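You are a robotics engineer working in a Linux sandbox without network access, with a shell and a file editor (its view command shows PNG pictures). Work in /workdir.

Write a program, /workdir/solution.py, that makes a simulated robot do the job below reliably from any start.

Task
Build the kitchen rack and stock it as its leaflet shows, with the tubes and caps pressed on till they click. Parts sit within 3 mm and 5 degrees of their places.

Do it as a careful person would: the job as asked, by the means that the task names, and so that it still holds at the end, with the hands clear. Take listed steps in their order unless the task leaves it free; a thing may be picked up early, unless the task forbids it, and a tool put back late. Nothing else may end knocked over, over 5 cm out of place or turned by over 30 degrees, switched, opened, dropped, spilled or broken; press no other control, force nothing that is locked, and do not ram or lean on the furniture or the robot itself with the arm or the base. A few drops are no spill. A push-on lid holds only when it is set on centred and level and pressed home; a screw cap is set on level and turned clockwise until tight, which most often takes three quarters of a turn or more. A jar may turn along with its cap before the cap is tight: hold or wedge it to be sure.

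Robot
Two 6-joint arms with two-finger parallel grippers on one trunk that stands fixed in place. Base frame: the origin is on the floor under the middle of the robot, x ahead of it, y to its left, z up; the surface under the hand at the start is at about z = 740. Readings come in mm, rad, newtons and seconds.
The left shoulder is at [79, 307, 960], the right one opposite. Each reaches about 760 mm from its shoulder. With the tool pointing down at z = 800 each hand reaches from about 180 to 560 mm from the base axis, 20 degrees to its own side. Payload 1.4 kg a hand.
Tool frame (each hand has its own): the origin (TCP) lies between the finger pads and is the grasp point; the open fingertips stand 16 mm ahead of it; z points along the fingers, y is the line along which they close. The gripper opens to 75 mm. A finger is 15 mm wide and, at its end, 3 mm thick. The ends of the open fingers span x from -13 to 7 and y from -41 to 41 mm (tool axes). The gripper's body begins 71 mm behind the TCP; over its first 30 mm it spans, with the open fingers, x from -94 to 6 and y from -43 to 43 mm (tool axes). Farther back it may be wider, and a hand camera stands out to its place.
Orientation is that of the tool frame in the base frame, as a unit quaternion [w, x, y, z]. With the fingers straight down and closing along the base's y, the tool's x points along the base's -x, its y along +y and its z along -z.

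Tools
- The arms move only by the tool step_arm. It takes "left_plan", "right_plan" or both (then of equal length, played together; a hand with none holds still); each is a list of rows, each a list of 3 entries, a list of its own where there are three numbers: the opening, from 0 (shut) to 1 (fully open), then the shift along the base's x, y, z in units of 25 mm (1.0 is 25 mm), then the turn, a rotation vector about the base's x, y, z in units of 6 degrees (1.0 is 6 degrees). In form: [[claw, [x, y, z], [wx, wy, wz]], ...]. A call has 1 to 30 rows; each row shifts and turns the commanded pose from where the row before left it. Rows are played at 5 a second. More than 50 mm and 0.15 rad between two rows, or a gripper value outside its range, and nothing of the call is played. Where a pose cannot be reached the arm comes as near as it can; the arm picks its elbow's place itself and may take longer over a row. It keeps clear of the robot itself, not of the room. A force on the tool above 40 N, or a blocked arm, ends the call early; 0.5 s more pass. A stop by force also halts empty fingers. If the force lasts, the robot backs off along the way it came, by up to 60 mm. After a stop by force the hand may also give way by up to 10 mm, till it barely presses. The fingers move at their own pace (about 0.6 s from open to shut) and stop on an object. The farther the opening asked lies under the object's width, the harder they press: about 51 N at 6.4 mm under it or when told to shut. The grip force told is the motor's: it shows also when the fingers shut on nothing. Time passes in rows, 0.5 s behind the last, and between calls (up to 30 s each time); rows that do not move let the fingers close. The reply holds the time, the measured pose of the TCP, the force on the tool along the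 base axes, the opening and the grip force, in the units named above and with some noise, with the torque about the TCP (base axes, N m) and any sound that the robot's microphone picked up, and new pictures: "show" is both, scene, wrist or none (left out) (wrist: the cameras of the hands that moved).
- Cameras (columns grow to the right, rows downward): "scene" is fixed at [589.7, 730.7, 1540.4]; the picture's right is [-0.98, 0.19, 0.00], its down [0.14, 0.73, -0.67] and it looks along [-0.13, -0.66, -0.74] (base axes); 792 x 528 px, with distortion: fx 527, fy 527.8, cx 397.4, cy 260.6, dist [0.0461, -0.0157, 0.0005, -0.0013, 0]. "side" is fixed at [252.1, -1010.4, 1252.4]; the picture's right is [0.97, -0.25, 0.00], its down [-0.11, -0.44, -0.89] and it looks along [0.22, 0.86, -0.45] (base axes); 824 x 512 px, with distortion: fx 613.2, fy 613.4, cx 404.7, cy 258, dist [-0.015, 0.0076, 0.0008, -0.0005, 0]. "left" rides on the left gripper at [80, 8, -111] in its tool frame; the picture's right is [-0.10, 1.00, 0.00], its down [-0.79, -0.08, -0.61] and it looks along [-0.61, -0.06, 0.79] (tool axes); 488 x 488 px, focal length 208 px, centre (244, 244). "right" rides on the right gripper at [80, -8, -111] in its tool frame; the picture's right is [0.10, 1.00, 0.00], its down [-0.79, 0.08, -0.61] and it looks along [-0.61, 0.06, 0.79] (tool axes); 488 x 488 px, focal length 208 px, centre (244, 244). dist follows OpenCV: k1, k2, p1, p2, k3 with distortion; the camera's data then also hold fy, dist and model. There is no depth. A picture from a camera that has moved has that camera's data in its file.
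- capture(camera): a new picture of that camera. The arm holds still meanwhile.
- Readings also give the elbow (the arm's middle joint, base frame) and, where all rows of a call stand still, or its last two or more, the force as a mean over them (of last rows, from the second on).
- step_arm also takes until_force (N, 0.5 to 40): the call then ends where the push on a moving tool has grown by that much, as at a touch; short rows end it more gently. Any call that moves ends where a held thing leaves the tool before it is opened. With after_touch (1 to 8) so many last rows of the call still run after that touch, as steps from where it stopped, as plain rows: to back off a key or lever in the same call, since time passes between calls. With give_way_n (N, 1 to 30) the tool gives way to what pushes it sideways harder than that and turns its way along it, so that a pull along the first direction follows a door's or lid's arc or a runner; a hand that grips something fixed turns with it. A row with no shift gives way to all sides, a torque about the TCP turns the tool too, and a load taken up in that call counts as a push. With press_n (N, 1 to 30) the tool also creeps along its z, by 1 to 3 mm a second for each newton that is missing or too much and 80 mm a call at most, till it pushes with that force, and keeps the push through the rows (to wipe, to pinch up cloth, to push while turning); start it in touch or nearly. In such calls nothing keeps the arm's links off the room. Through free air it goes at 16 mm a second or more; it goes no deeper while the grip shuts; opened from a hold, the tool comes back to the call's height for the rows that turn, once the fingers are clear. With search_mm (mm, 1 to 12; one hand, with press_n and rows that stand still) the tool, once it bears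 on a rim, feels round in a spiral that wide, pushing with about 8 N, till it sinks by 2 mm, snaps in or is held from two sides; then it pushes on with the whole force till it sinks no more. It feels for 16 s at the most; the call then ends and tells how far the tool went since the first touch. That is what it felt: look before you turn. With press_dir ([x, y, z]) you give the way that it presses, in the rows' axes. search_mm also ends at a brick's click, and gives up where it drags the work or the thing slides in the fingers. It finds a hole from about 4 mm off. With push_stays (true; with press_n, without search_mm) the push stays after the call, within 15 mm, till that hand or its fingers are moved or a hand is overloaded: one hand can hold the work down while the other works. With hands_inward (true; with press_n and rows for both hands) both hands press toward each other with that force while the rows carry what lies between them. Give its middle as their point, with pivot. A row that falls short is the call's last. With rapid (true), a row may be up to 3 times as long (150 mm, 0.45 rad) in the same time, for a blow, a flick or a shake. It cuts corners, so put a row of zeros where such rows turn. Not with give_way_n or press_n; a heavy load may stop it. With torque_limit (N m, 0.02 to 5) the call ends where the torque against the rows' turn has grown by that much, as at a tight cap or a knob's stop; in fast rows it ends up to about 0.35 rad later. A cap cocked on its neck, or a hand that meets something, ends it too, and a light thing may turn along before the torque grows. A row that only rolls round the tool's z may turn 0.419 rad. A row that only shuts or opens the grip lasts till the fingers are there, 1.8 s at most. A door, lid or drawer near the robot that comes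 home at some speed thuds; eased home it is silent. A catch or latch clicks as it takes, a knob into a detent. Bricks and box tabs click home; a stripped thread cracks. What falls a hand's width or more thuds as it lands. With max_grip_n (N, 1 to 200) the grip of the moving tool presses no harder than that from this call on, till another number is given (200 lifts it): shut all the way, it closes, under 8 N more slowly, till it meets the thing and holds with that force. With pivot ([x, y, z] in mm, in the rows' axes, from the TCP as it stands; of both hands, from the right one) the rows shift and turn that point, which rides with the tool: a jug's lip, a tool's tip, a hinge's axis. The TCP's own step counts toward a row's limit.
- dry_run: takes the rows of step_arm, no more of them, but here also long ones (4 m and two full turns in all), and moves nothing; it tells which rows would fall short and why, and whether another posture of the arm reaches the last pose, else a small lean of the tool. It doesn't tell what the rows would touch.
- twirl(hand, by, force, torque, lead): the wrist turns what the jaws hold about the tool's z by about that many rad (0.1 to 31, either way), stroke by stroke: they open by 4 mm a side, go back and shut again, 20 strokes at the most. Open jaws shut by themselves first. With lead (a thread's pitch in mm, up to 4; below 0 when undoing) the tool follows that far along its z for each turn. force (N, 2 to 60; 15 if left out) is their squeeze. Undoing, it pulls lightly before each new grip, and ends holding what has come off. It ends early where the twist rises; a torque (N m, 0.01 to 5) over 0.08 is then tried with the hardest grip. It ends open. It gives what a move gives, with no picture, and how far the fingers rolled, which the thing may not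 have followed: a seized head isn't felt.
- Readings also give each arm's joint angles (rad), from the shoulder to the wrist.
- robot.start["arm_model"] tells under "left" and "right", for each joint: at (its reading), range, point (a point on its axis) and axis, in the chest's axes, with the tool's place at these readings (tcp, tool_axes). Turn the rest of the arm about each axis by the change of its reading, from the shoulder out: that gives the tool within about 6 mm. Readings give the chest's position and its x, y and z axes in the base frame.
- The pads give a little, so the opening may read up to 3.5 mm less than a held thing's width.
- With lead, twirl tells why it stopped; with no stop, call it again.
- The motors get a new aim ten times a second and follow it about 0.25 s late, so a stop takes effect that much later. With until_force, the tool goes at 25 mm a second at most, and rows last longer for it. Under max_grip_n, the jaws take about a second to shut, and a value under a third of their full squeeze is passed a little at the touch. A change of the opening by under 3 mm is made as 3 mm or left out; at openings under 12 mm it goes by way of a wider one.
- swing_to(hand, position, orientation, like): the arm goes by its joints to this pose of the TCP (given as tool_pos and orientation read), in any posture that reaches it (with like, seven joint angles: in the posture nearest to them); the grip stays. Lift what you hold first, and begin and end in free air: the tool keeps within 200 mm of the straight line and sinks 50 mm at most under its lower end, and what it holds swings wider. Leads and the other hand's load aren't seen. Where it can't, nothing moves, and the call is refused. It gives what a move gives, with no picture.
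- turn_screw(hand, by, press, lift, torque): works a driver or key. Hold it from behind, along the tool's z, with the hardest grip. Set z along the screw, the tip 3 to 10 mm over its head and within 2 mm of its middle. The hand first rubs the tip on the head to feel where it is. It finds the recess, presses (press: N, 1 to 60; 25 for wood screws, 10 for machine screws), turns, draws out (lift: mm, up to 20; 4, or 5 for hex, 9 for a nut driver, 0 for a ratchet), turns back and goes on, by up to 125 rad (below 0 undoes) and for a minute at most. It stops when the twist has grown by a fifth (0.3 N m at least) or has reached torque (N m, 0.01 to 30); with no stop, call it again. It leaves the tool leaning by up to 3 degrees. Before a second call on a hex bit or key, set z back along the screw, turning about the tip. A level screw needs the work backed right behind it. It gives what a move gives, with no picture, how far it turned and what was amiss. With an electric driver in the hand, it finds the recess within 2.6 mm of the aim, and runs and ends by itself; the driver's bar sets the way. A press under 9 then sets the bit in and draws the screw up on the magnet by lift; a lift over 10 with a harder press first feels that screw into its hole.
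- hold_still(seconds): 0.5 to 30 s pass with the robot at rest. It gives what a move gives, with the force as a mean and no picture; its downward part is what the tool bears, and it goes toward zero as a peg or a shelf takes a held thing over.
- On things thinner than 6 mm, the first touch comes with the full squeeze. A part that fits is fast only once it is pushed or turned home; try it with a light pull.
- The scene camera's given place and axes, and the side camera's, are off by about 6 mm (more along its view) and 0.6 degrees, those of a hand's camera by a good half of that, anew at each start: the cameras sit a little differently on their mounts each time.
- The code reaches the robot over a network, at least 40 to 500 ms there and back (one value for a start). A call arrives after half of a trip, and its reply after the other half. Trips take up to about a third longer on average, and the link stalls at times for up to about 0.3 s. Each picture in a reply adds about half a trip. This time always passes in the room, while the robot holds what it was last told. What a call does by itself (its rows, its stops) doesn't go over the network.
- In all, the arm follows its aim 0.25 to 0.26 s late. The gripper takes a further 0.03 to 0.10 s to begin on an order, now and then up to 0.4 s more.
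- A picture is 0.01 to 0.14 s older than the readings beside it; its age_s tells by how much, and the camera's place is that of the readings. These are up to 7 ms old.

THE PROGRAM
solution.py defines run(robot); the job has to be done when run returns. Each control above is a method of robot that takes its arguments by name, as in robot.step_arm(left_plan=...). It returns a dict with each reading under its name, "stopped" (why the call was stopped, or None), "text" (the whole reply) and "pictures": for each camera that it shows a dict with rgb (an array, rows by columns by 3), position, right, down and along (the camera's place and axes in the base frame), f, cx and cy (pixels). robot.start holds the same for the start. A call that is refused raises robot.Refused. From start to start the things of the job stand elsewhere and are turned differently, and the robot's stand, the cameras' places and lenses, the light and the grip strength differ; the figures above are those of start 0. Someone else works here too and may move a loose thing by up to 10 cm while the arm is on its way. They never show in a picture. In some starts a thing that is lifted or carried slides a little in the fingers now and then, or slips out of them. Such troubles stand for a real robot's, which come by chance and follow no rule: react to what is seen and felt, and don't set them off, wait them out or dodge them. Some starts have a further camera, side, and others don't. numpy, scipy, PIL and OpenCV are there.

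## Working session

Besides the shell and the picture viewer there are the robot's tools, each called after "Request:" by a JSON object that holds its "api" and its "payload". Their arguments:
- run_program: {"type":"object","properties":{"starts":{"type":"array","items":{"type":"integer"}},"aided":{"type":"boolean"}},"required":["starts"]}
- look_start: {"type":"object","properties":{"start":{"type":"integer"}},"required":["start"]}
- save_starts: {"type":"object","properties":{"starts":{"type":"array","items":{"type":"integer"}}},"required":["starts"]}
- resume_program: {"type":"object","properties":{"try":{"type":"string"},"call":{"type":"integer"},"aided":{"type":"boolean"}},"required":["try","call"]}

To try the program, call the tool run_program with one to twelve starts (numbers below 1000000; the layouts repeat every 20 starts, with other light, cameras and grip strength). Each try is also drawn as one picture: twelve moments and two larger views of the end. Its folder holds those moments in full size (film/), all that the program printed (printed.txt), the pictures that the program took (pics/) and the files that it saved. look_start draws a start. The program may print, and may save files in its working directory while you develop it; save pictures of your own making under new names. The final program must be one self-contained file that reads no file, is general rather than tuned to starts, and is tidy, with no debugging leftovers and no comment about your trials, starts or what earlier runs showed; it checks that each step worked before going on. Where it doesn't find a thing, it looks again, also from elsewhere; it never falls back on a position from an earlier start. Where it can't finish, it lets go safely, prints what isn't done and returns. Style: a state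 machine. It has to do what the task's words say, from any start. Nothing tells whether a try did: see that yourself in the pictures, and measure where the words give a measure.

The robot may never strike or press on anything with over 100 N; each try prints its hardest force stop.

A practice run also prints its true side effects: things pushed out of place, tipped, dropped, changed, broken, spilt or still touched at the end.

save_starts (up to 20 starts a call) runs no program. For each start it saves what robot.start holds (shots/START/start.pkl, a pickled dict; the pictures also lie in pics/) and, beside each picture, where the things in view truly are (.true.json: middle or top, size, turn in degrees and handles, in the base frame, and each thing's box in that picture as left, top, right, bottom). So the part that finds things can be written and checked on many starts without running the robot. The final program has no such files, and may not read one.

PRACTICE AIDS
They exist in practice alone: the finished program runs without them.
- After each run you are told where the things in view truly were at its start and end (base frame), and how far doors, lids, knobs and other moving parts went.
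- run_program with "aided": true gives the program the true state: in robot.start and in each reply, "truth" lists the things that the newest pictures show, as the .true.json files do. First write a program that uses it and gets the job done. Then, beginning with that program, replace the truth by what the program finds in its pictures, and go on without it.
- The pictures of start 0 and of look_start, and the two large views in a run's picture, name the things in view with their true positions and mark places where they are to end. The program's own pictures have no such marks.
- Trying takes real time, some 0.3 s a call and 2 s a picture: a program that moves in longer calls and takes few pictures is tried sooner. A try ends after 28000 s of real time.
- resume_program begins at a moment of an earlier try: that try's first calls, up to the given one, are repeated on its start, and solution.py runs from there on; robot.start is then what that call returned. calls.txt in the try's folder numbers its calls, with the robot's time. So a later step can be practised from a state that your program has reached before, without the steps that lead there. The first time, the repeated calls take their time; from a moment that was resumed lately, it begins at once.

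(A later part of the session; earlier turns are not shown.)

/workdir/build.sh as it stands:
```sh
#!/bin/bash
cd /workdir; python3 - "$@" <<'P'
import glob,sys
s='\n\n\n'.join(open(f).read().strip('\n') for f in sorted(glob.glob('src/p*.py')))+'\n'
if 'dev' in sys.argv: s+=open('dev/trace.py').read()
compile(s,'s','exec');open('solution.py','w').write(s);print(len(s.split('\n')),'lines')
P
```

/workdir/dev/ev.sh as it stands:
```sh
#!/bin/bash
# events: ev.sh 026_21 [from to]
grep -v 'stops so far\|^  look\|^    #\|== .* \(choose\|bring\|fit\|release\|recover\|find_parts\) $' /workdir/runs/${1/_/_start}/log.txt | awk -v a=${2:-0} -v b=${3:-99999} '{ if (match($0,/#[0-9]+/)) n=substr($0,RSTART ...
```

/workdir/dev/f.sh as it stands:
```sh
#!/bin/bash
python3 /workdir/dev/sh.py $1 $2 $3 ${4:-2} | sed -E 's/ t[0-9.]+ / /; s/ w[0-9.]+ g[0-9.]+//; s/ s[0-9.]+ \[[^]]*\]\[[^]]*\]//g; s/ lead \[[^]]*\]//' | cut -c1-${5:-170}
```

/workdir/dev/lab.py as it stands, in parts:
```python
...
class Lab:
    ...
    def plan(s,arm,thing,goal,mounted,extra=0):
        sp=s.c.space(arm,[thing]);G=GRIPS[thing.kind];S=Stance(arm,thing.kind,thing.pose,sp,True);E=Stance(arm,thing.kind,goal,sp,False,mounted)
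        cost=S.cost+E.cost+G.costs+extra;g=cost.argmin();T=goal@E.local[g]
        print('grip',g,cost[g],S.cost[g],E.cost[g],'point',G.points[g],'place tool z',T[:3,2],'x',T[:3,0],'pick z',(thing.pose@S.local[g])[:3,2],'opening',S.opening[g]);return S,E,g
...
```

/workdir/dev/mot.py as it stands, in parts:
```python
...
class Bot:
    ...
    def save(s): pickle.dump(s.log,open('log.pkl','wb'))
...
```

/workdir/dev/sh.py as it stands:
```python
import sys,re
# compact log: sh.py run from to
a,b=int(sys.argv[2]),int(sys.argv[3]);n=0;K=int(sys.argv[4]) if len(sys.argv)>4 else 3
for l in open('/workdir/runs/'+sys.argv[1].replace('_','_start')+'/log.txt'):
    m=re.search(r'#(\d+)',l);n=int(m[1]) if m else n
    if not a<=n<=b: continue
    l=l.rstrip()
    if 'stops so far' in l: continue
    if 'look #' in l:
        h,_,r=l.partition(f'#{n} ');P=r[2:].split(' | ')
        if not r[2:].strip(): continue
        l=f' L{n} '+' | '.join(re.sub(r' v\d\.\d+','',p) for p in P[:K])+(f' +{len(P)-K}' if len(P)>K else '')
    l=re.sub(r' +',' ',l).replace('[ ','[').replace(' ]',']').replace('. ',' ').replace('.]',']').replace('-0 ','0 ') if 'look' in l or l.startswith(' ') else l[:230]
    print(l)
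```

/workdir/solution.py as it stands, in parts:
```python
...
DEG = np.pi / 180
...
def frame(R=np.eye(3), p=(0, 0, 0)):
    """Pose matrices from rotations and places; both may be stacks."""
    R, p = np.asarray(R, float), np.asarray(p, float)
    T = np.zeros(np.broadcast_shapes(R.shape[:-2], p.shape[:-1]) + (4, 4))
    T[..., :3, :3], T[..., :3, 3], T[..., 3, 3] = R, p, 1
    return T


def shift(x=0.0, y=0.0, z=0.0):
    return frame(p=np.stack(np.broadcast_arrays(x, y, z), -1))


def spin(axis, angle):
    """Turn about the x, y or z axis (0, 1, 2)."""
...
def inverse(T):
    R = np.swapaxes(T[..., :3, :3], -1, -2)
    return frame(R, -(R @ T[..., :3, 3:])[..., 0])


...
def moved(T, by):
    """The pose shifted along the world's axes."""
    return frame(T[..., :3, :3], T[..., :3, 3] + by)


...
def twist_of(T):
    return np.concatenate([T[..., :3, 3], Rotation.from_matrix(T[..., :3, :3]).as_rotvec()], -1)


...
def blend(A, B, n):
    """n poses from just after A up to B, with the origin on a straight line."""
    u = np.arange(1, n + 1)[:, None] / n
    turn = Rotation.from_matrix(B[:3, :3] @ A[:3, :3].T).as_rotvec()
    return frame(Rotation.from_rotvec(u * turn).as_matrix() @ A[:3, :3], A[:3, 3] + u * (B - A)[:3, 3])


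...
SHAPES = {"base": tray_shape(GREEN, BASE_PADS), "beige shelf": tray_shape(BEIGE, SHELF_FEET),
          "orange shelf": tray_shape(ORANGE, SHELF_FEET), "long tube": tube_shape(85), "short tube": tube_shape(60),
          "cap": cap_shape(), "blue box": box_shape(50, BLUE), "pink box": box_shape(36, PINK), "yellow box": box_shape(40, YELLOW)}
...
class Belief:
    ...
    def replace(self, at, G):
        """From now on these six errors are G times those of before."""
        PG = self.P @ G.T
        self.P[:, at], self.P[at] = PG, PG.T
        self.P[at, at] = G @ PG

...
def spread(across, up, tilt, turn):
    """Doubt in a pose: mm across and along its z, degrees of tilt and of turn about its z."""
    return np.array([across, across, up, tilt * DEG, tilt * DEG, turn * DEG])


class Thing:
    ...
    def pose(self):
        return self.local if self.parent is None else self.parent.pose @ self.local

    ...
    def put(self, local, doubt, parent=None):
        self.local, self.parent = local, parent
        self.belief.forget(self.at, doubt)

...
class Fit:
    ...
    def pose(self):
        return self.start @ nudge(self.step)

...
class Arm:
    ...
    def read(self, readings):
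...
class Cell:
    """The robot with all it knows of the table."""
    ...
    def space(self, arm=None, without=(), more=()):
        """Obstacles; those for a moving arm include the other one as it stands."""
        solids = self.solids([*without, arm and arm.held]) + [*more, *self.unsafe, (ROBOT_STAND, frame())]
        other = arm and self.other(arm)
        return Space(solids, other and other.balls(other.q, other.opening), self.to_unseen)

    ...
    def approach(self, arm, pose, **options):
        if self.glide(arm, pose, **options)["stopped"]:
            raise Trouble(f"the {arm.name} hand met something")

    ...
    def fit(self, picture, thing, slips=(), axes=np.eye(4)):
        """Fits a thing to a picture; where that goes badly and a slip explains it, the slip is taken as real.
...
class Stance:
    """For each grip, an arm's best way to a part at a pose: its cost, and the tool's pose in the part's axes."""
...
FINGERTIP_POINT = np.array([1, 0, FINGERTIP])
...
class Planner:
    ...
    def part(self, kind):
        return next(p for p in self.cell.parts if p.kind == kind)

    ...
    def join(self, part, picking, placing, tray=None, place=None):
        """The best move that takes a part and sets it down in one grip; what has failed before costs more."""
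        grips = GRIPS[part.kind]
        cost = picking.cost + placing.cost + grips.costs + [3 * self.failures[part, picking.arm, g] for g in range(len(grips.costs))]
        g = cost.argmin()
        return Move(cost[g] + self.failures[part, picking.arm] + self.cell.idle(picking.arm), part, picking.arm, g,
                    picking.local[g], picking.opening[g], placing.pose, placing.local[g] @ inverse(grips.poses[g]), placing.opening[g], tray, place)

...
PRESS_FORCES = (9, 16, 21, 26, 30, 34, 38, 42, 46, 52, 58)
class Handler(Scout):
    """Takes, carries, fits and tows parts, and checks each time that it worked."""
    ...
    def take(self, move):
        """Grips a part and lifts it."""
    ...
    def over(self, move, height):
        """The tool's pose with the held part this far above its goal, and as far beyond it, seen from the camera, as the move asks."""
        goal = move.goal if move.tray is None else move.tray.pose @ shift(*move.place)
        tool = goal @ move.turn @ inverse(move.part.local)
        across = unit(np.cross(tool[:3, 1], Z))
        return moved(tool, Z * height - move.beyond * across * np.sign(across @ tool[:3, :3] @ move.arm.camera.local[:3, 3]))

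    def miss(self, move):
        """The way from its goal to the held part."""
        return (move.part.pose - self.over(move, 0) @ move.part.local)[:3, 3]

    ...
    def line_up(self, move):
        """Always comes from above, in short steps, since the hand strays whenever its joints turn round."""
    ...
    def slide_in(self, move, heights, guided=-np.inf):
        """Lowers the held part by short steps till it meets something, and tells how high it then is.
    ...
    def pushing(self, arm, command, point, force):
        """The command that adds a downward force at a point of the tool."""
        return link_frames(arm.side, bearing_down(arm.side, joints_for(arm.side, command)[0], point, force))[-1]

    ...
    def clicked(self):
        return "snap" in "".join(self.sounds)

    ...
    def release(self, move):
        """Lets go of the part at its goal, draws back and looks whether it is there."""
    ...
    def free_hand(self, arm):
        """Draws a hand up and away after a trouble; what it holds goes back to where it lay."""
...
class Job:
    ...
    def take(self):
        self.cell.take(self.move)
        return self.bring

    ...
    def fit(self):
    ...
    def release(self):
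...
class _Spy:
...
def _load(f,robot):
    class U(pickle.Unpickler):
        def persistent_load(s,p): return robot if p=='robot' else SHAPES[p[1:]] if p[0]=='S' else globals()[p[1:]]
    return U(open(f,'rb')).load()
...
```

```bash
cd /workdir; ls runs | tail -3; tail -5 solution.py; sed -n 1,200p src/p6_cell.py
```

```text
039_start111
039_start114
040_start114
        cap=max((t for t in T if t['name']=='corner cap'),key=lambda t:t['centre'][2],default=None)
        print(R.n,r.get('heard') or '',f'{(m.part.pose-G)[:3,3]}{np.degrees(twist_of(m.part.pose@inverse(G))[3:])}F{arm.force}',*[f"{t['name'][:6]}{np.round(t['centre']).astype(int)}y{t['yaw']:.0f}t{t['tilt']}" for t in T if t['name'] in('rack base','rack shelf','glove box') or t is cap])
        return r
    Cell.play=play
    job.fit();job.release()
# ---------------------------------------------------------------- moving and looking

class Trouble(Exception):
    """A step did not go as planned; the state machine looks again and retries."""


# A way in which a thing may have moved: the doubt that it adds, by how much it must better a fit, and a turn about y in degrees.
Slip = collections.namedtuple("Slip", "doubt price turn", defaults=[0])


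def least_quality(kind):
    """Tubes mirror the table, so that some of their edges never show; the fingers show all of theirs."""
    return {"tube": 0.45, "fingers": 0.68}.get(family(kind), 0.5)


def rows_of(arm, commands, hold=0):
    """Commanded poses as rows of steps that are short enough, followed by rows that stand still."""
    poses = [arm.command]
    for pose in commands:
        way = twist_of(inverse(poses[-1]) @ pose)
        poses += list(blend(poses[-1], pose, int(max(norm(way[:3]) / 48, norm(way[3:]) / 0.145)) + 1))
    poses += poses[-1:] * hold
    return [[arm.claw, ((b - a)[:3, 3] / 25).tolist(), (twist_of(b @ inverse(a))[3:] / (6 * DEG)).tolist()]
            for a, b in zip(poses, poses[1:])]


class Cell:
    """The robot with all it knows of the table."""

    def __init__(self, robot):
        self.robot, self.belief, self.rng = robot, Belief(), np.random.default_rng(0)
        self.arms = [Arm(self.belief, name, robot.start) for name in ("left", "right")]
        self.parts, self.sounds, self.to_unseen, self.unsafe, self.bumped = [], [], None, [], False
        self.table_colours = {arm.name: Picture(robot.start["pictures"][arm.name], arm.camera, USUAL_TABLE).true_table_colour(arm.fingers)
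                              for arm in self.arms}

    def other(self, arm):
        return self.arms[arm is self.arms[0]]

    def solids(self, without=()):
        return [(p.shape, p.pose) for p in self.parts if p not in without]

    def space(self, arm=None, without=(), more=()):
        """Obstacles; those for a moving arm include the other one as it stands."""
        solids = self.solids([*without, arm and arm.held]) + [*more, *self.unsafe, (ROBOT_STAND, frame())]
        other = arm and self.other(arm)
        return Space(solids, other and other.balls(other.q, other.opening), self.to_unseen)

    def play(self, arm, commands=(), claw=None, hold=0, show="none", **options):
        """Sends commanded poses to an arm, and takes in the readings."""
        arm.claw = arm.claw if claw is None else float(np.clip(claw / FULL_OPENING, 0, 1))
        rows = rows_of(arm, commands, hold)
        for first in range(0, len(rows), 30):
            last = first + 30 >= len(rows)
            reply = self.robot.step_arm(**{arm.name + "_plan": rows[first:first + 30]}, show=show if last else "none", **options)
            for each in self.arms:
                each.read(reply)
            self.sounds.append(str(reply.get("heard", "")))
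            if reply["stopped"] or f"{arm.name} hand out of reach" in reply["text"]:
                arm.command, self.bumped = arm.reading, self.bumped or "force" in str(reply["stopped"])
                if arm.held is not None and "left the tool" in reply["text"]:
                    raise Trouble(f"the {arm.held.kind} slipped out")
                return reply
        arm.command = [arm.command, *commands][-1]
        return reply

    def reaches(self, arm, commands):
        return "fall short" not in self.robot.dry_run(**{arm.name + "_plan": rows_of(arm, commands)})["text"]

    def glide(self, arm, pose, step=15.0, **options):
        """A straight move; the command keeps the lead that it has on the soft joints."""
        goal = arm.reading_for(pose)
        goal = frame(goal[:3, :3] @ arm.reading[:3, :3].T @ arm.command[:3, :3], (goal - arm.reading + arm.command)[:3, 3])
        way = twist_of(inverse(arm.command) @ goal)
        swing = joint_distance(*joints_for(arm.side, np.array([arm.command, goal]))[0])
        n = int(max(norm(way[:3]), 200 * norm(way[3:]), swing / 3) / step) + 1
        ends = np.r_[8 * np.arange(1, n), 8 * n - np.array([3, 1, 0] if n > 1 else [0])] - 1
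        return self.play(arm, blend(arm.command, goal, 8 * n)[ends], **options)

    def approach(self, arm, pose, **options):
        if self.glide(arm, pose, **options)["stopped"]:
            raise Trouble(f"the {arm.name} hand met something")

    def settle(self, arm, pose, tolerance=1.0, tries=4):
        """Small corrections, until the hand is at the pose; one that makes it bear on something is taken back."""
        free = arm.force[2]
        for _ in range(tries):
            miss, before = twist_of(inverse(arm.pose) @ pose), arm.command
            if np.hypot(norm(miss[:3]), 50 * norm(miss[3:])) < tolerance:
                break
            self.approach(arm, pose, hold=1)
            if arm.force[2] > free + 14:
                self.play(arm, [before], hold=1)
                break

    def travel(self, arm, pose, claw=None):
        """A long move by a free way; the fingers go to a new opening where they have room for it."""
        widest = max(arm.opening, claw or 0)
        for room in (32, 32, 24, 24, 17, 17, 11):
            route = find_route(arm, arm.joints(pose)[0], self.space(arm), room, widest, self.rng)
            if route is not None:
                break
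        else:
            raise Trouble(f"no free way for the {arm.name} arm")
        path = np.vstack([arm.q] + [joint_path(a, b, 2)[1:] for a, b in zip(route, route[1:])])
        tools = link_frames(arm.side, path)[-1]
        turn = norm(np.diff(tools[:, :3, :3], axis=0).reshape(-1, 9)) / 2 ** 0.5
        way = np.cumsum(np.r_[0, np.maximum(norm(np.diff(tools[:, :3, 3], axis=0)), turn * 340)])
        top, stops = min(38.0 if arm.held is None else 28.0, 1.2 * room), [way[-1]]
        while stops[-1] > 0:
            stops.append(stops[-1] - min(top, 4 + 0.7 * (way[-1] - stops[-1]), 10 + 0.5 * stops[-1]))
        rows = np.unique(np.searchsorted(way, stops))
        legs = [(rows, None)]
        if claw is not None and abs(claw - arm.claw * FULL_OPENING) > 1:
            space = self.space(arm)
            room = np.min([space.gaps(*arm.balls(path[rows], w), within=20).min(1) for w in (0, widest / 2, widest)], 0)
            at = room.argmax()
            legs = [(rows[:at + 1], None), (np.r_[rows[at], rows[at], rows[at:]], claw)]
        arm.command = arm.reading
        if any(self.play(arm, tools[leg], opening)["stopped"] for leg, opening in legs) or norm((arm.pose - pose)[:3, 3]) > 40:
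            raise Trouble(f"the {arm.name} arm was stopped on its way")

    def picture(self, reply, camera):
        return Picture(reply["pictures"][camera.kind], camera, self.table_colours[camera.kind])

    def screens(self, thing):
        """Whatever may hide the thing."""
        others = [p for p in self.parts if norm(p.place - thing.place) < 420] + [arm.fingers for arm in self.arms]
        return [(p.shape, p.pose) for p in others if p is not thing]

    def fit(self, picture, thing, slips=(), axes=np.eye(4)):
        """Fits a thing to a picture; where that goes badly and a slip explains it, the slip is taken as real.

        What is on the rack slips with the whole rack."""
        least, whole = least_quality(thing.kind), thing
        while isinstance(whole.parent, Thing):
            whole = whole.parent
        fit = Fit(picture, thing, self.screens(thing))
        best = fit.quality - 0.03 * fit.surprise - (fit.surprise > 6)
        before = kept = whole.local, self.belief.P[whole.at, whole.at].copy()
        for slip in slips if fit.count > 0 and (fit.quality < least + 0.15 or fit.surprise > 3.5) else ():
            whole.local = whole.local @ axes @ spin(1, slip.turn * DEG) @ inverse(axes)
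            whole.loosen(slip.doubt, axes)
            other = Fit(picture, thing, self.screens(thing))
            worth = other.quality - slip.price - 0.07 * max(other.surprise - 2.3, 0)
            well_seen = other.count > max(12, thing.shape.radius / 3 * (whole.parent is None))
            if well_seen and other.quality > least + 0.1 and worth > best and other.surprise < 6:
                fit, best, kept = other, worth, (whole.local, self.belief.P[whole.at, whole.at].copy())
            whole.local, self.belief.P[whole.at, whole.at] = before
        whole.local, self.belief.P[whole.at, whole.at] = kept
        fit.good = fit.quality > least and fit.surprise < 6
        return fit

    def measure(self, picture, thing, slips=(), axes=np.eye(4)):
        """Takes in a thing's fit to a picture if it is good."""
        fit = self.fit(picture, thing, slips, axes)
        if fit.good:
            fit.accept()
        return fit.good

    def look(self, arm, hold=2):
        return self.picture(self.play(arm, hold=hold, show="wrist"), arm.camera)

    def idle(self, arm):
        """Whether the arm is parked."""
        return norm(arm.pose[:3, 3] - arm.berth[:3, 3]) < 40

    def park(self, arm):
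        """Takes an arm up and out of the other's way."""
        if not self.idle(arm):
            self.travel(arm, arm.berth)

    def view(self, arm, target, distance, toward):
        """Takes a picture of a place from well above the table, looking as nearly along the given way as the arm can."""
        azimuth, tilt, roll = np.mgrid[0:360:30, 0:61:10, 0:360:30].reshape(3, -1) * DEG
        sight = frame(p=target) @ aimed(azimuth, tilt) @ spin(2, roll)
        tools = sight @ shift(z=-distance) @ spin(0, -22 * DEG) @ inverse(arm.camera.local)
        q, slack = arm.joints(tools)
        cost = angle_between(sight[:, :3, 2], toward) / DEG + joint_distance(q, arm.q) / 40 + 12 * np.abs(q[:, 5])
        order = [i for i in np.argsort(cost) if slack[i] > 15 and tools[i, 2, 3] > TABLE_Z + 120][:150]
        if order:
            self.park(self.other(arm))
            places, radii = arm.balls(q[order], FULL_OPENING, arm.load)
            free = (self.space(arm).gaps(places, radii) > 25).all(1) & (places[..., 2] - radii > TABLE_Z + 95).all(1)
            if free.any():
                self.travel(arm, tools[order[free.argmax()]], FULL_OPENING if arm.held is None else None)
                return self.look(arm)
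        raise Trouble(f"the {arm.name} arm can't look there")
```

```bash
cd /workdir; cat > dev/x_jolt.py <<'E'


def run(robot):
    V=open('/workdir/dev/variant.txt').read().split()
    R=_Spy(robot);job,state,R.n=_load('/workdir/runs/039_start114/ck0578_fit.pkl',R)
    for a in job.cell.arms: a.read(robot.start)
    pl=Cell.play
    def play(s,arm,commands=(),*a,**k):
        r=pl(s,arm,commands,*a,**k)
        if 'snap' in str(r.get('heard')):
            T=robot.capture(camera='right')['truth'];m=job.move;G=s.over(m,0)@m.part.local
            print(R.n,f'{(m.part.pose-G)[:3,3]}{np.degrees(twist_of(m.part.pose@inverse(G))[3:])}F{arm.force}',*[f"{t['name'][:6]}{np.round(t['centre']).astype(int)}y{t['yaw']:.0f}" for t in T if t['name'] in('rack base','glove box')])
        return r
    Cell.play=play
    c,m=job.cell,job.move;arm=m.arm
    if V[0]=='grip':
        si=Handler.slide_in
        def slide(s,*a,**k):
            r=si(s,*a,**k);s.play(arm,hold=5,max_grip_n=float(V[1]));return r
        Handler.slide_in=slide
    if V[0]=='tilt':
        m=job.move=m._replace(turn=spin(0,float(V[1])*DEG)@spin(1,float(V[2])*DEG)@m.turn);c.line_up(m)
    job.fit();job.release()
E
echo "grip 10" > dev/variant.txt; ./build.sh dev; cat dev/x_jolt.py >> solution.py
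```

```text
2697 lines
```

Request:
{"api": "resume_program", "payload": {"try": "039_start114", "call": 578, "aided": true}}

```text
start 114: the program ran to its end; ended at 1126 s after 12 calls; force stops 0; side effects: none; picture: runs/041_start114/film.png
truly, at the start (base frame, mm): rack base middle [551.0, -40.0, 757.0], turned -90.0 degrees; rack shelf middle [656.0, 301.0, 762.0], turned -90.0 degrees; rack shelf middle [623.0, -365.0, 762.0], turned -96.0 degrees; food bag box middle [352.0, 428.0, 765.0], turned -6.0 degrees; glove box middle [398.0, -142.0, 758.0], turned 72.0 degrees; baking paper box middle [712.0, -98.0, 760.0], turned -87.0 degrees; long tube middle [289.0, 230.0, 751.0], turned 146.0 degrees; short tube middle [629.0, -195.0, 751.0], turned -179.0 degrees; corner cap middle [448.0, 120.0, 750.0], turned 93.0 degrees; long tube middle [383.0, 12.0, 751.0], turned -119.0 degrees; short tube middle [466.0, -362.0, 751.0], turned 103.0 degrees; corner cap middle [422.0, 277.0, 750.0], turned -103.0 degrees; long tube middle [416.0, 191.0, 751.0], turned 148.0 degrees; short tube middle [466.0, -282.0, 751.0], turned 136.0 degrees; corner cap middle [716.0, 86.0, 750.0], turned -67.0 degrees; long tube middle [530.0, 201.0, 751.0], turned 174.0 degrees
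truly, at the end (base frame, mm): rack base middle [361.0, -62.0, 757.0], turned -102.0 degrees; rack shelf middle [361.0, -62.0, 856.0], turned -102.0 degrees; rack shelf middle [360.0, -62.0, 934.0], turned -102.0 degrees; food bag box middle [356.0, -62.0, 772.0], turned -100.0 degrees; glove box middle [370.0, -67.0, 868.0], turned 76.0 degrees; baking paper box middle [604.0, -95.0, 760.0], turned -96.0 degrees; long tube middle [286.0, -144.0, 804.0], turned 45.0 degrees; short tube middle [326.0, 44.0, 894.0], turned -82.0 degrees; short tube middle [286.0, -144.0, 894.0], turned -79.0 degrees; corner cap middle [422.0, 277.0, 750.0], turned -103.0 degrees; long tube middle [396.0, -168.0, 804.0], turned -102.0 degrees; short tube middle [436.0, 20.0, 894.0], turned -67.0 degrees; corner cap middle [495.0, 329.0, 750.0], turned -49.0 degrees; long tube middle [327.0, 44.0, 804.0], turned 77.0 degrees; short tube middle [395.0, -168.0, 894.0], turned -102.0 degrees; corner cap middle [435.0, 20.0, 953.0], turned -136.0 degrees
   !! #585 t1118.8  snap
585 [ 1.8 -1.3 -1.8][-0.9 -0.1 -0.1]F[0.4 0.  5.8] rack b[361 -62 757]y-102 glove [370 -67 868]y76
```

```bash
cd /workdir; python3 - <<'E'
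s=open('dev/x_jolt.py').read()
s=s.replace("    job.fit();job.release()","""    if V[0]=='thumb':
        c.slide_in(m,(14,12,9,5,2),11);top=m.part.pose[:3,3]+Z*SHAPES['cap'].high[2];print('top',top,c.miss(m))
        T=robot.capture(camera='right')['truth'];print([(t['name'],t['centre'],t['yaw'],t['tilt'],t['foot_top_z']) for t in T if t['centre'][2]>880])
        c.play(arm,claw=42,hold=3);c.approach(arm,moved(arm.pose,Z*30));c.play(arm,claw=0,hold=4,max_grip_n=15)
        tip=frame(arm.pose[:3,:3],top)@shift(*-FINGERTIP_POINT)
        for h in 14,8,4,1: c.approach(arm,moved(tip,Z*h),hold=2)
        light=arm.command;c.sounds.clear()
        for f in PRESS_FORCES[:6]:
            c.play(arm,blend(arm.command,c.pushing(arm,light,FINGERTIP_POINT,f),2),hold=2);print(f,arm.force)
            if c.clicked(): break
        c.play(arm,blend(arm.command,light,3),hold=2);c.approach(arm,moved(arm.pose,Z*30));return
    job.fit();job.release()""")
open('dev/x_jolt.py','w').write(s)
E
echo "thumb" > dev/variant.txt; ./build.sh dev; cat dev/x_jolt.py >> solution.py
```

```text
2697 lines
```

Request:
{"api": "resume_program", "payload": {"try": "039_start114", "call": 578, "aided": true}}

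```text
start 114: the program ran to its end; ended at 1142 s after 21 calls; force stops 0; side effects: none; picture: runs/042_start114/film.png
truly, at the start (base frame, mm): rack base middle [551.0, -40.0, 757.0], turned -90.0 degrees; rack shelf middle [656.0, 301.0, 762.0], turned -90.0 degrees; rack shelf middle [623.0, -365.0, 762.0], turned -96.0 degrees; food bag box middle [352.0, 428.0, 765.0], turned -6.0 degrees; glove box middle [398.0, -142.0, 758.0], turned 72.0 degrees; baking paper box middle [712.0, -98.0, 760.0], turned -87.0 degrees; long tube middle [289.0, 230.0, 751.0], turned 146.0 degrees; short tube middle [629.0, -195.0, 751.0], turned -179.0 degrees; corner cap middle [448.0, 120.0, 750.0], turned 93.0 degrees; long tube middle [383.0, 12.0, 751.0], turned -119.0 degrees; short tube middle [466.0, -362.0, 751.0], turned 103.0 degrees; corner cap middle [422.0, 277.0, 750.0], turned -103.0 degrees; long tube middle [416.0, 191.0, 751.0], turned 148.0 degrees; short tube middle [466.0, -282.0, 751.0], turned 136.0 degrees; corner cap middle [716.0, 86.0, 750.0], turned -67.0 degrees; long tube middle [530.0, 201.0, 751.0], turned 174.0 degrees
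truly, at the end (base frame, mm): rack base middle [362.0, -59.0, 757.0], turned -105.0 degrees; rack shelf middle [362.0, -59.0, 856.0], turned -105.0 degrees; rack shelf middle [363.0, -59.0, 934.0], turned -105.0 degrees; food bag box middle [358.0, -60.0, 772.0], turned -104.0 degrees; glove box middle [372.0, -63.0, 868.0], turned 69.0 degrees; baking paper box middle [604.0, -95.0, 760.0], turned -96.0 degrees; long tube middle [283.0, -137.0, 804.0], turned 42.0 degrees; short tube middle [333.0, 48.0, 894.0], turned -85.0 degrees; short tube middle [283.0, -137.0, 894.0], turned -81.0 degrees; corner cap middle [422.0, 277.0, 750.0], turned -103.0 degrees; long tube middle [391.0, -166.0, 804.0], turned -105.0 degrees; short tube middle [441.0, 19.0, 894.0], turned -70.0 degrees; corner cap middle [495.0, 329.0, 750.0], turned -49.0 degrees; long tube middle [333.0, 48.0, 804.0], turned 75.0 degrees; short tube middle [391.0, -166.0, 894.0], turned -105.0 degrees; corner cap middle [443.0, 19.0, 953.0], turned -140.0 degrees
top [421.9  12.1 966.9] [-1.  -0.2  2.3]
[('rack shelf', [357.0, -64.0, 934.0], -100.0, 0, [912.0, 956.0]), ('short tube', [320.0, 41.0, 894.0], -80.0, 180, [864.0, 924.0]), ('short tube', [285.0, -148.0, 894.0], -77.0, 180, [864.0, 924.0]), ('short tube', [430.0, 21.0, 894.0], -66.0, 180, [864.0, 924.0]), ('short tube', [395.0, -168.0, 894.0], -100.0, 0, [864.0, 924.0]), ('corner cap', [430.0, 21.0, 954.0], -135.0, 2, [943.0, 965.0])]
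9 [-2.3 -2.3  7. ]
16 [-0.7 -0.8  1.5]
21 [ 0.3 -0.3  1.5]
26 [-4.  -3.8 -1.7]
30 [0.4 0.3 1.3]
34 [2.3 2.  7.5]
```

```bash
cd /workdir/dev; grep -h '!!\|take .* grip' ../runs/039_start114/log.txt | sed -E 's/ +/ /g; s/ t[0-9.]+//; s/ cost \S+ from.* to / to /; s/ at \[.*//' | awk '/!!/{printf " <%s %s>", $2,$3; next}{printf "\n%s", $0}' | grep -v table | cut -c1-140; echo; ./f.sh 039_114 384 395 | grep -v '^ L'; for r in 039_start1{00,01,02,03,04,05,07,08,09,10,11}; do echo -n "$(grep -c '!!.*snap' ../runs/$r/log.txt) "; done; grep -h '!!' ../runs/03[69]*/log.txt | sed -E 's/.*t[0-9.]+ +//' | cut -c1-40 | sort | uniq -c | sort -rn | head -5
```

```text
== #142 take long tube right to [424.4 15.2 803.5] base grip 14 <#177 snap>
== #181 take long tube right to [ 387.4 -175.7 803.5] base grip 14 <#215 snap>
== #219 take long tube left to [313.4 34.7 803.5] base grip 13 <#255 snap>
== #259 take long tube left to [ 274.3 -156.4 803.6] base grip 0 <#288 snap>
== #292 take blue box left to [348.3 -72. 747. ] base grip 12
== #330 take beige shelf left to [348.8 -70.8 846. ] base grip 48
== #362 take short tube right to [423.7 12.7 896.6] beige shelf grip 15 <#396 snap>
== #400 take short tube right to [ 384.2 -177.9 896.4] beige shelf grip 14 <#433 snap>
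== #437 take short tube right to [312. 34.6 896.5] beige shelf grip 15 <#470 snap>
== #474 take short tube right to [ 273.1 -154.7 895.9] beige shelf grip 14 <#500 snap>
== #504 take pink box right to [347.5 -70.8 852.2] beige shelf grip 12
== #529 take orange shelf right to [348. -71.2 926.1] beige shelf grip 53
== #560 take cap right to [423.2 13. 944.4] orange shelf grip 4 <#585 snap>
== #589 take cap right to [ 383.4 -176.7 944.8] orange shelf grip 4 <#618 snap>
== #622 take cap left to [315.7 37.5 943.1] orange shelf grip 4 <#651 snap>
== #655 take cap left to [ 273.1 -151.5 944.6] orange shelf grip 6 <#683 snap>
== #687 take yellow box right to [350.2 -70.7 930.2] orange shelf grip 21

== #386 fit
 #387 miss [0.1 0.5 16.8] [0.2 0 0.1] F[-6.2 -1.5 -0.1]
 #388 miss [0 0.3 13.1] [0.1 0.2 0.1] F[-0.9 0.2 1.9]
 #389 miss [-0.9 0.3 9.1] [0.5 0.3 0.1] F[1.3 0.9 1.7]
 #390 miss [-0.8 0.2 6.1] [0.5 0.3 0.1] F[-0.7 0.6 2]
 #391 miss [-0.8 0.1 2.2] [0.6 0.2 0] F[-0.7 0.5 2]
 #393 miss [-1.3 -0.5 -1.9] [0.3 0.6 0.1] F[-2.1 -0.3 7.6]
 #394 miss [-2 -0.7 -4] [0.2 0.8 0.1] F[2.1 0.3 14.7]
 #395 miss [-2.7 -1 -5.8] [0.2 1 0.1] F[1.3 0.7 18.9]
12 12 12 12 12 12 12 12 12 12 12     269 snap
      5 stopped in row 5 (left hand): the force 
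      3 stopped in row 4 (right hand): the force
      3 stopped in row 4 (left hand): the arm wa
      2 stopped in row 6 (right hand): the force
```

```bash
cd /workdir; sed -n 1,248p src/p2_shapes.py | grep -n "TRAY\|PEG\|TUBE\|CAP" | head -40; python3 - <<'E'
from PIL import Image
im=Image.open('/workdir/runs/042_start114/film.png');print(im.size);im.crop((0,600,640,1000)).resize((960,600)).save('/tmp/v.png')
E
```

```text
3:TRAY_HALF, TRAY_CORNER, TRAY_WALL, TRAY_FLOOR, TRAY_RIM = (115.0, 75.0), 14.0, 2.5, 4.0, 18.0
4:PEGS = np.array([[97.0, 57, 0], [-97, 57, 0], [-97, -57, 0], [97, -57, 0]])
5:PEG_RADIUS, PEG_TOP, COLLAR_RADIUS = 7.6, 32.0, 12.0
7:TUBE_RADIUS, TUBE_BORE = 11.0, 8.0
8:CAP_RADIUS, CAP_HEIGHT = 12.0, 21.0
61:    centres = np.sign(normals) * (TRAY_HALF[0] - TRAY_CORNER, TRAY_HALF[1] - TRAY_CORNER, 0)
62:    return centres + normals * (TRAY_CORNER - inset), normals
67:    a, b = TRAY_HALF[0] - inset, TRAY_HALF[1] - inset
68:    u, v = TRAY_HALF[0] - TRAY_CORNER, TRAY_HALF[1] - TRAY_CORNER
144:    outer, inner, under = (rounded_outline(i)[0] for i in (-0.25, TRAY_WALL, 1.5))
145:    hulls = [Hull(np.vstack([under, outer + Z * 2.5, outer + Z * TRAY_FLOOR]))]
149:            hulls.append(Hull(np.vstack([wall + Z * 2.5, wall + Z * TRAY_RIM])))
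150:    outlines = tray_loop(0, TRAY_RIM) + tray_loop(TRAY_WALL, TRAY_RIM) + tray_loop(1, 1)
152:    for at in PEGS:
153:        peg = [(TRAY_RIM, PEG_RADIUS), (PEG_TOP - 3.5, PEG_RADIUS), (PEG_TOP, 5.5)]
154:        hulls += [column(at, [(TRAY_FLOOR, COLLAR_RADIUS), (TRAY_RIM, COLLAR_RADIUS)]), column(at, peg)]
155:        creases += [ring(at + Z * TRAY_RIM, COLLAR_RADIUS, 16), ring(at + Z * PEG_TOP, 5.5, 10)]
156:        corner = np.sign(at) * (TRAY_HALF[0] - TRAY_CORNER, TRAY_HALF[1] - TRAY_CORNER, 0)
157:        flanks += [(at, TRAY_FLOOR, COLLAR_RADIUS, TRAY_RIM, COLLAR_RADIUS, 3), (at, *peg[0], *peg[1], 4),
158:                   (at, *peg[1], *peg[2], 1), (corner, 3, TRAY_CORNER, TRAY_RIM - 1, TRAY_CORNER, 3)]
160:            foot = [(0, PEG_RADIUS), (3.5 - feet, PEG_RADIUS), (-feet, 5.5)]
164:    (a, b), (px, py, _), w = TRAY_HALF, PEGS[0], TRAY_WALL / 2
165:    blocks = [(0, 0, a, b, TRAY_CORNER, 0, TRAY_FLOOR), (a - w, 0, w, b - 6, 0, 0, TRAY_RIM), (0, b - w, a - 6, w, 0, 0, TRAY_RIM),
166:              (px, py, *[COLLAR_RADIUS] * 3, 0, TRAY_RIM), (px, py, *[PEG_RADIUS] * 3, -feet, PEG_TOP)]
175:    profile = [(z, TUBE_RADIUS) for z in ends]
176:    return Shape([column(origin, profile)], STEEL, [ring(Z * z, TUBE_RADIUS, 20) for z in ends],
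177:                 [ring(Z * z, TUBE_BORE, 18) for z in ends], [(origin, z, TUBE_RADIUS, 0, TUBE_RADIUS, 8) for z in ends],
178:                 [(0, 0, *[TUBE_RADIUS] * 3, *ends)], lattice([0], [0], np.linspace(ends[0] + 9, ends[1] - 9, 7), TUBE_RADIUS), shiny=True)
183:    origin, profile = np.zeros(3), [(0.2, CAP_RADIUS - 0.15), (CAP_HEIGHT - 0.2, CAP_RADIUS - 0.15)]
185:                 [(origin, *profile[0], *profile[1], 6)], [(0, 0, *[CAP_RADIUS] * 3, 0, CAP_HEIGHT)],
186:                 [(0, 0, CAP_HEIGHT / 2, CAP_RADIUS)])
(1280, 1000)
```

```bash
cd /workdir; python3 - <<'E'
s=open('dev/x_jolt.py').read()
s=s.replace("    job.fit();job.release()","""    if V[0]=='lift':
        def tr(): print(*[f"{t['name'][:9]}{np.round(t['centre']).astype(int)}y{t['yaw']:.0f}t{t['tilt']}" for t in robot.capture(camera='right')['truth'] if t['name'] in('rack base','rack shelf','glove box','food bag box')],arm.force)
        c.free_hand(arm);p=m.tray;p.put(p.pose,spread(2,2,1,1));pk=Stance(arm,p.kind,p.pose,c.space(without=[p]),picking=True);mv=job.plan.join(p,pk,pk)
        ap=Cell.approach
        def approach(s,a,pose,**k):
            if a.held is None: return ap(s,a,pose,**k)
            tr()
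            for _ in range(4): ap(s,a,moved(a.pose,Z*5),hold=2);tr()
            raise SystemExit
        Cell.approach=approach
        try: c.take(mv)
        except SystemExit: return
    job.fit();job.release()""")
open('dev/x_jolt.py','w').write(s)
E
echo "lift" > dev/variant.txt; ./build.sh dev; cat dev/x_jolt.py >> solution.py; cd dev; ./f.sh 039_114 348 360 | grep -v '^ L'
```

```text
2697 lines
== #354 fit
 #355 miss [-0.6 0.9 12.7] [0.2 0.1 -0] F[-0.4 -0.2 1.3]
 #356 miss [-0.2 0.6 11.8] [0.2 0.1 0.1] F[-1.2 0.8 2.4]
 #357 miss [-0.3 0.7 6.2] [0.4 0.3 0] F[-0.3 0.1 1.8]
 #358 miss [-0.4 0.9 4.2] [0.4 0.4 -0] F[-0.6 0.9 2.3]
 #359 miss [0.1 0.5 1] [0.4 0.2 0] F[-3.7 2 9.3]
== #359 release
 #360 miss [1.6 -0.4 1] [0.1 -0.4 0.1] F[-2.1 1.5 8.8]
```

Request:
{"api": "resume_program", "payload": {"try": "039_start114", "call": 578, "aided": true}}

```text
start 114: the program ran to its end; ended at 1156 s after 31 calls; force stops 0; side effects: rack upper is still touched; picture: runs/043_start114/film.png
truly, at the start (base frame, mm): rack base middle [551.0, -40.0, 757.0], turned -90.0 degrees; rack shelf middle [656.0, 301.0, 762.0], turned -90.0 degrees; rack shelf middle [623.0, -365.0, 762.0], turned -96.0 degrees; food bag box middle [352.0, 428.0, 765.0], turned -6.0 degrees; glove box middle [398.0, -142.0, 758.0], turned 72.0 degrees; baking paper box middle [712.0, -98.0, 760.0], turned -87.0 degrees; long tube middle [289.0, 230.0, 751.0], turned 146.0 degrees; short tube middle [629.0, -195.0, 751.0], turned -179.0 degrees; corner cap middle [448.0, 120.0, 750.0], turned 93.0 degrees; long tube middle [383.0, 12.0, 751.0], turned -119.0 degrees; short tube middle [466.0, -362.0, 751.0], turned 103.0 degrees; corner cap middle [422.0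, 277.0, 750.0], turned -103.0 degrees; long tube middle [416.0, 191.0, 751.0], turned 148.0 degrees; short tube middle [466.0, -282.0, 751.0], turned 136.0 degrees; corner cap middle [716.0, 86.0, 750.0], turned -67.0 degrees; long tube middle [530.0, 201.0, 751.0], turned 174.0 degrees
truly, at the end (base frame, mm): rack base middle [357.0, -63.0, 757.0], turned -100.0 degrees; rack shelf middle [357.0, -64.0, 856.0], turned -100.0 degrees; rack shelf middle [356.0, -65.0, 950.0], turned -100.0 degrees; food bag box middle [358.0, -64.0, 772.0], turned -101.0 degrees; glove box middle [358.0, -64.0, 868.0], turned 79.0 degrees; baking paper box middle [604.0, -95.0, 760.0], turned -96.0 degrees; long tube middle [285.0, -148.0, 804.0], turned 47.0 degrees; short tube middle [319.0, 41.0, 894.0], turned -80.0 degrees; short tube middle [285.0, -148.0, 894.0], turned -77.0 degrees; corner cap middle [422.0, 277.0, 750.0], turned -103.0 degrees; long tube middle [395.0, -168.0, 804.0], turned -100.0 degrees; short tube middle [430.0, 21.0, 894.0], turned -66.0 degrees; corner cap middle [495.0, 329.0, 750.0], turned -49.0 degrees; long tube middle [320.0, 41.0, 804.0], turned 79.0 degrees; short tube middle [395.0, -168.0, 894.0], turned -100.0 degrees; corner cap middle [278.0, -368.0, 750.0], turned -147.0 degrees
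rack base[357 -63 757]y-100t0 rack shel[357 -64 856]y-100t0 rack shel[357 -63 934]y-100t0 food bag [358 -64 772]y-101t0 glove box[358 -64 868]y79t0 [-2.2 -2.   0.1]
rack base[357 -63 757]y-100t0 rack shel[357 -64 856]y-100t0 rack shel[357 -64 937]y-100t1 food bag [358 -64 772]y-101t0 glove box[358 -64 868]y79t0 [-2.6 -2.2 -3.7]
rack base[357 -63 757]y-100t0 rack shel[357 -64 856]y-100t0 rack shel[357 -64 941]y-100t1 food bag [358 -64 772]y-101t0 glove box[358 -64 868]y79t0 [-0.6 -0.5 -4. ]
rack base[357 -63 757]y-100t0 rack shel[357 -64 856]y-100t0 rack shel[357 -64 946]y-100t1 food bag [358 -64 772]y-101t0 glove box[358 -64 868]y79t0 [-0.4 -0.3 -4.3]
rack base[357 -63 757]y-100t0 rack shel[357 -64 856]y-100t0 rack shel[356 -65 950]y-100t1 food bag [358 -64 772]y-101t0 glove box[358 -64 868]y79t0 [-0.7 -0.5 -4.1]
```

```bash
cd /workdir; python3 - <<'E'
s=open('dev/x_jolt.py').read()
s=s.replace("    job.fit();job.release()","""    if V[0]=='after':
        def tr(): print(*[f"{t['name'][:9]}{np.round(t['centre']).astype(int)}y{t['yaw']:.0f}t{t['tilt']}" for t in robot.capture(camera='right')['truth'] if t['name'] in('rack base','rack shelf','glove box')],arm.force)
        c.slide_in(m,(14,12,9,5,2),11);light=arm.command;c.sounds.clear()
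        for f in 2,4,6,8,10,13,16:
            c.play(arm,blend(arm.command,c.pushing(arm,light,m.part.local[:3,3],f),2),hold=2);print(f,end=' ');tr()
            if c.clicked(): break
        c.play(arm,blend(arm.command,light,3),hold=2)
        for _ in range(3): c.approach(arm,moved(arm.pose,Z*8),hold=2);tr()
        return
    job.fit();job.release()""")
open('dev/x_jolt.py','w').write(s)
E
echo "after" > dev/variant.txt; ./build.sh dev; cat dev/x_jolt.py >> solution.py
```

```text
2697 lines
```

Request:
{"api": "resume_program", "payload": {"try": "039_start114", "call": 578, "aided": true}}

```text
start 114: the program ran to its end; ended at 1128 s after 17 calls; force stops 0; side effects: rack cap3 is still touched; rack upper does not stay where it was left; picture: runs/044_start114/film.png
truly, at the start (base frame, mm): rack base middle [551.0, -40.0, 757.0], turned -90.0 degrees; rack shelf middle [656.0, 301.0, 762.0], turned -90.0 degrees; rack shelf middle [623.0, -365.0, 762.0], turned -96.0 degrees; food bag box middle [352.0, 428.0, 765.0], turned -6.0 degrees; glove box middle [398.0, -142.0, 758.0], turned 72.0 degrees; baking paper box middle [712.0, -98.0, 760.0], turned -87.0 degrees; long tube middle [289.0, 230.0, 751.0], turned 146.0 degrees; short tube middle [629.0, -195.0, 751.0], turned -179.0 degrees; corner cap middle [448.0, 120.0, 750.0], turned 93.0 degrees; long tube middle [383.0, 12.0, 751.0], turned -119.0 degrees; short tube middle [466.0, -362.0, 751.0], turned 103.0 degrees; corner cap middle [422.0, 277.0, 750.0], turned -103.0 degrees; long tube middle [416.0, 191.0, 751.0], turned 148.0 degrees; short tube middle [466.0, -282.0, 751.0], turned 136.0 degrees; corner cap middle [716.0, 86.0, 750.0], turned -67.0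 degrees; long tube middle [530.0, 201.0, 751.0], turned 174.0 degrees
truly, at the end (base frame, mm): rack base middle [360.0, -63.0, 757.0], turned -102.0 degrees; rack shelf middle [360.0, -63.0, 856.0], turned -102.0 degrees; rack shelf middle [360.0, -62.0, 959.0], turned -101.0 degrees; food bag box middle [356.0, -60.0, 772.0], turned -101.0 degrees; glove box middle [368.0, -68.0, 868.0], turned 62.0 degrees; baking paper box middle [604.0, -95.0, 760.0], turned -96.0 degrees; long tube middle [286.0, -145.0, 804.0], turned 46.0 degrees; short tube middle [324.0, 43.0, 894.0], turned -81.0 degrees; short tube middle [285.0, -145.0, 894.0], turned -78.0 degrees; corner cap middle [422.0, 277.0, 750.0], turned -103.0 degrees; long tube middle [395.0, -168.0, 804.0], turned -101.0 degrees; short tube middle [434.0, 20.0, 894.0], turned -67.0 degrees; corner cap middle [495.0, 329.0, 750.0], turned -49.0 degrees; long tube middle [325.0, 43.0, 804.0], turned 78.0 degrees; short tube middle [395.0, -168.0, 894.0], turned -101.0 degrees; corner cap middle [434.0, 21.0, 979.0], turned -135.0 degrees
2 rack base[357 -63 757]y-100t0 rack shel[357 -64 856]y-100t0 rack shel[357 -64 934]y-100t0 glove box[358 -64 868]y79t0 [2.9 1.9 5.3]
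   !! #585 t1119.6  snap
585 [1.6 0.1 0.7][-0.5 -0.3 -0.1]F[-2.4 -2.2 -1.7] rack b[360 -63 757]y-102 glove [368 -68 868]y62
4 rack base[360 -63 757]y-102t0 rack shel[360 -63 856]y-102t0 rack shel[359 -63 935]y-102t1 glove box[368 -68 868]y62t0 [-2.4 -2.2 -1.7]
rack base[360 -63 757]y-102t0 rack shel[360 -63 856]y-102t0 rack shel[360 -62 944]y-101t0 glove box[368 -68 868]y62t0 [-4.6 -3.  -3.1]
rack base[360 -63 757]y-102t0 rack shel[360 -63 856]y-102t0 rack shel[360 -63 951]y-101t0 glove box[368 -68 868]y62t0 [-4.1 -2.9 -3.2]
rack base[360 -63 757]y-102t0 rack shel[360 -63 856]y-102t0 rack shel[360 -62 959]y-101t0 glove box[368 -68 868]y62t0 [-5.9 -4.9 -4.6]
```

```bash
cd /workdir/dev; ./ev.sh 039_100 430 560 30; ./f.sh 039_100 456 472 2 150 | head -30; ./f.sh 039_100 505 518 2 150 | head -24
```

```text
 ?? #468 stopped in row 4 (right hand): the force on the tool passed its limit at 42 N (the readings are from after the stop); the commanded pose is n
 !! #468 stopped in row 4 (right hand): the force on the tool passed its limit at 42 N (the readings are from after the stop); the commanded pose is n
 ?? #513 stopped in row 4 (right hand): the force on the tool passed its limit at 42 N (the readings are from after the stop); the commanded pose is n
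 !! #513 stopped in row 4 (right hand): the force on the tool passed its limit at 42 N (the readings are from after the stop); the commanded pose is n
 ?? #514 stopped in row 6 (right hand): the force on the tool passed its limit at 46 N (the readings are from after the stop); the commanded pose is n
 !! #514 stopped in row 6 (right hand): the force on the tool passed its limit at 46 N (the readings are from after the stop); the commanded pose is n
fit: the short tube does not go home
#534 short tube right cost -1 from [357 -510 750] to [279 33 896] beige shelf grip 14 open 40/40 sl 172 41
 #456 miss [-0.1 -2.2 10.3] [0.2 0.3 0] F[-0.5 -1 3.5]
 #457 miss [-1.6 -3.3 5] [-0.1 0.7 -0] F[-0.4 -2 3.6]
 #458 miss [-1.6 -3.9 1.5] [-0.2 0.8 -0] F[-0.2 -2.2 4]
 #460 miss [-1.1 -5.7 -3.4] [-0.6 1 -0.2] F[0.8 -3 12.7]
 #461 miss [-1.1 -6.5 -4.7] [-0.9 0.9 -0.2] F[-1.1 -4.1 17.5]
 #462 miss [-1.5 -7 -6.2] [-1.2 1.2 -0.2] F[-0.8 -4.2 23]
 #463 miss [-2.5 -8 -8.3] [-1.4 1.4 -0.2] F[2.4 -2.4 26.4]
 #464 miss [-3.2 -8.6 -11.1] [-1.7 1.7 -0.2] F[2.5 -1.9 27.3]
 #465 miss [-3.7 -9.4 -13.5] [-2 1.9 -0.2] F[2.2 -0.9 29.3]
 #466 miss [-3.9 -9.8 -14.5] [-2.2 2 -0.2] F[-1.2 -2.9 31.5]
 #467 miss [-4 -10.2 -15.5] [-2.3 2 -0.2] F[4.8 -0.3 37.8]
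 ?? #468 stopped in row 4 (right hand): the force on the tool passed its limit at 42 N (the readings are from after the stop); the commanded pose is n
 !! #468 stopped in row 4 (right hand): the force on the tool passed its limit at 42 N (the readings are from after the stop); the commanded pose is n
 #468 miss [-1.8 -5.9 -4.2] [-0.1 1.7 -0.4] F[-0.5 -3 39.8]
 #469 miss [-1.3 -5 -2.4] [-0.1 1.9 -0.4] F[5.7 -4.8 11.2]
 #470 miss [0.4 -5.7 0.3] [-1.3 0.9 -0.1] F[-3 -2.6 -0.5]
 #471 miss [0.3 -5.6 6.3] [-1.3 1 -0.1] F[-2.4 -1.2 -2.1]
 #472 miss [0.5 -5.2 7.8] [-1.4 0.9 -0] F[3.9 1.1 -1]
 #505 miss [3.5 -9.5 -3.5] [-2 -0.3 -0.8] F[-3.6 -2 6.3]
 #506 miss [3.2 -10 -5.4] [-2.4 0.3 -1] F[-2.3 -1.3 14.3]
 #507 miss [1.6 -10.6 -7] [-2.4 0.5 -0.9] F[2.3 -0.6 20.8]
 #508 miss [0.8 -11.3 -8.8] [-2.8 1 -1.1] F[2 -0.3 24.7]
 #509 miss [0.4 -12 -11.1] [-3.1 1.2 -1.2] F[2.4 -0.1 27.4]
 #510 miss [-0.2 -12.7 -14.3] [-3.4 1.6 -1.3] F[2.7 0.4 28.2]
 #511 miss [-0.1 -13.2 -15.5] [-3.8 1.9 -1.3] F[-0.3 -1.6 31.1]
 #512 miss [-0.5 -13.5 -16.7] [-4 2.1 -1.5] F[-1.3 -2.1 35.4]
 ?? #513 stopped in row 4 (right hand): the force on the tool passed its limit at 42 N (the readings are from after the stop); the commanded pose is n
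 !! #513 stopped in row 4 (right hand): the force on the tool passed its limit at 42 N (the readings are from after the stop); the commanded pose is n
 #513 miss [1.6 -8 -5.8] [-1.9 1.6 -1.8] F[5.6 0.8 40.1]
 ?? #514 stopped in row 6 (right hand): the force on the tool passed its limit at 46 N (the readings are from after the stop); the commanded pose is n
 !! #514 stopped in row 6 (right hand): the force on the tool passed its limit at 46 N (the readings are from after the stop); the commanded pose is n
 #514 miss [1.4 -7.9 -5.9] [-1.3 2.1 -2] F[2.7 -0.5 39.3]
 #515 miss [2.2 -7.3 -1.1] [-0.8 1.2 -1.8] F[6.3 1.8 -0.8]
 #516 miss [4.9 -5.7 9.1] [-0.5 0.7 -1.8] F[0.8 0.3 -2.7]
 #517 miss [4.8 -5.7 9.3] [-0.5 0.7 -1.8] F[-0.2 -0.4 -2.9]
fit: the short tube does not go home
 L517 short tu q0.91 n48 | beige sh q0.84 n74 T[-1 5 -6]y1t0/1
== #517 recover
```

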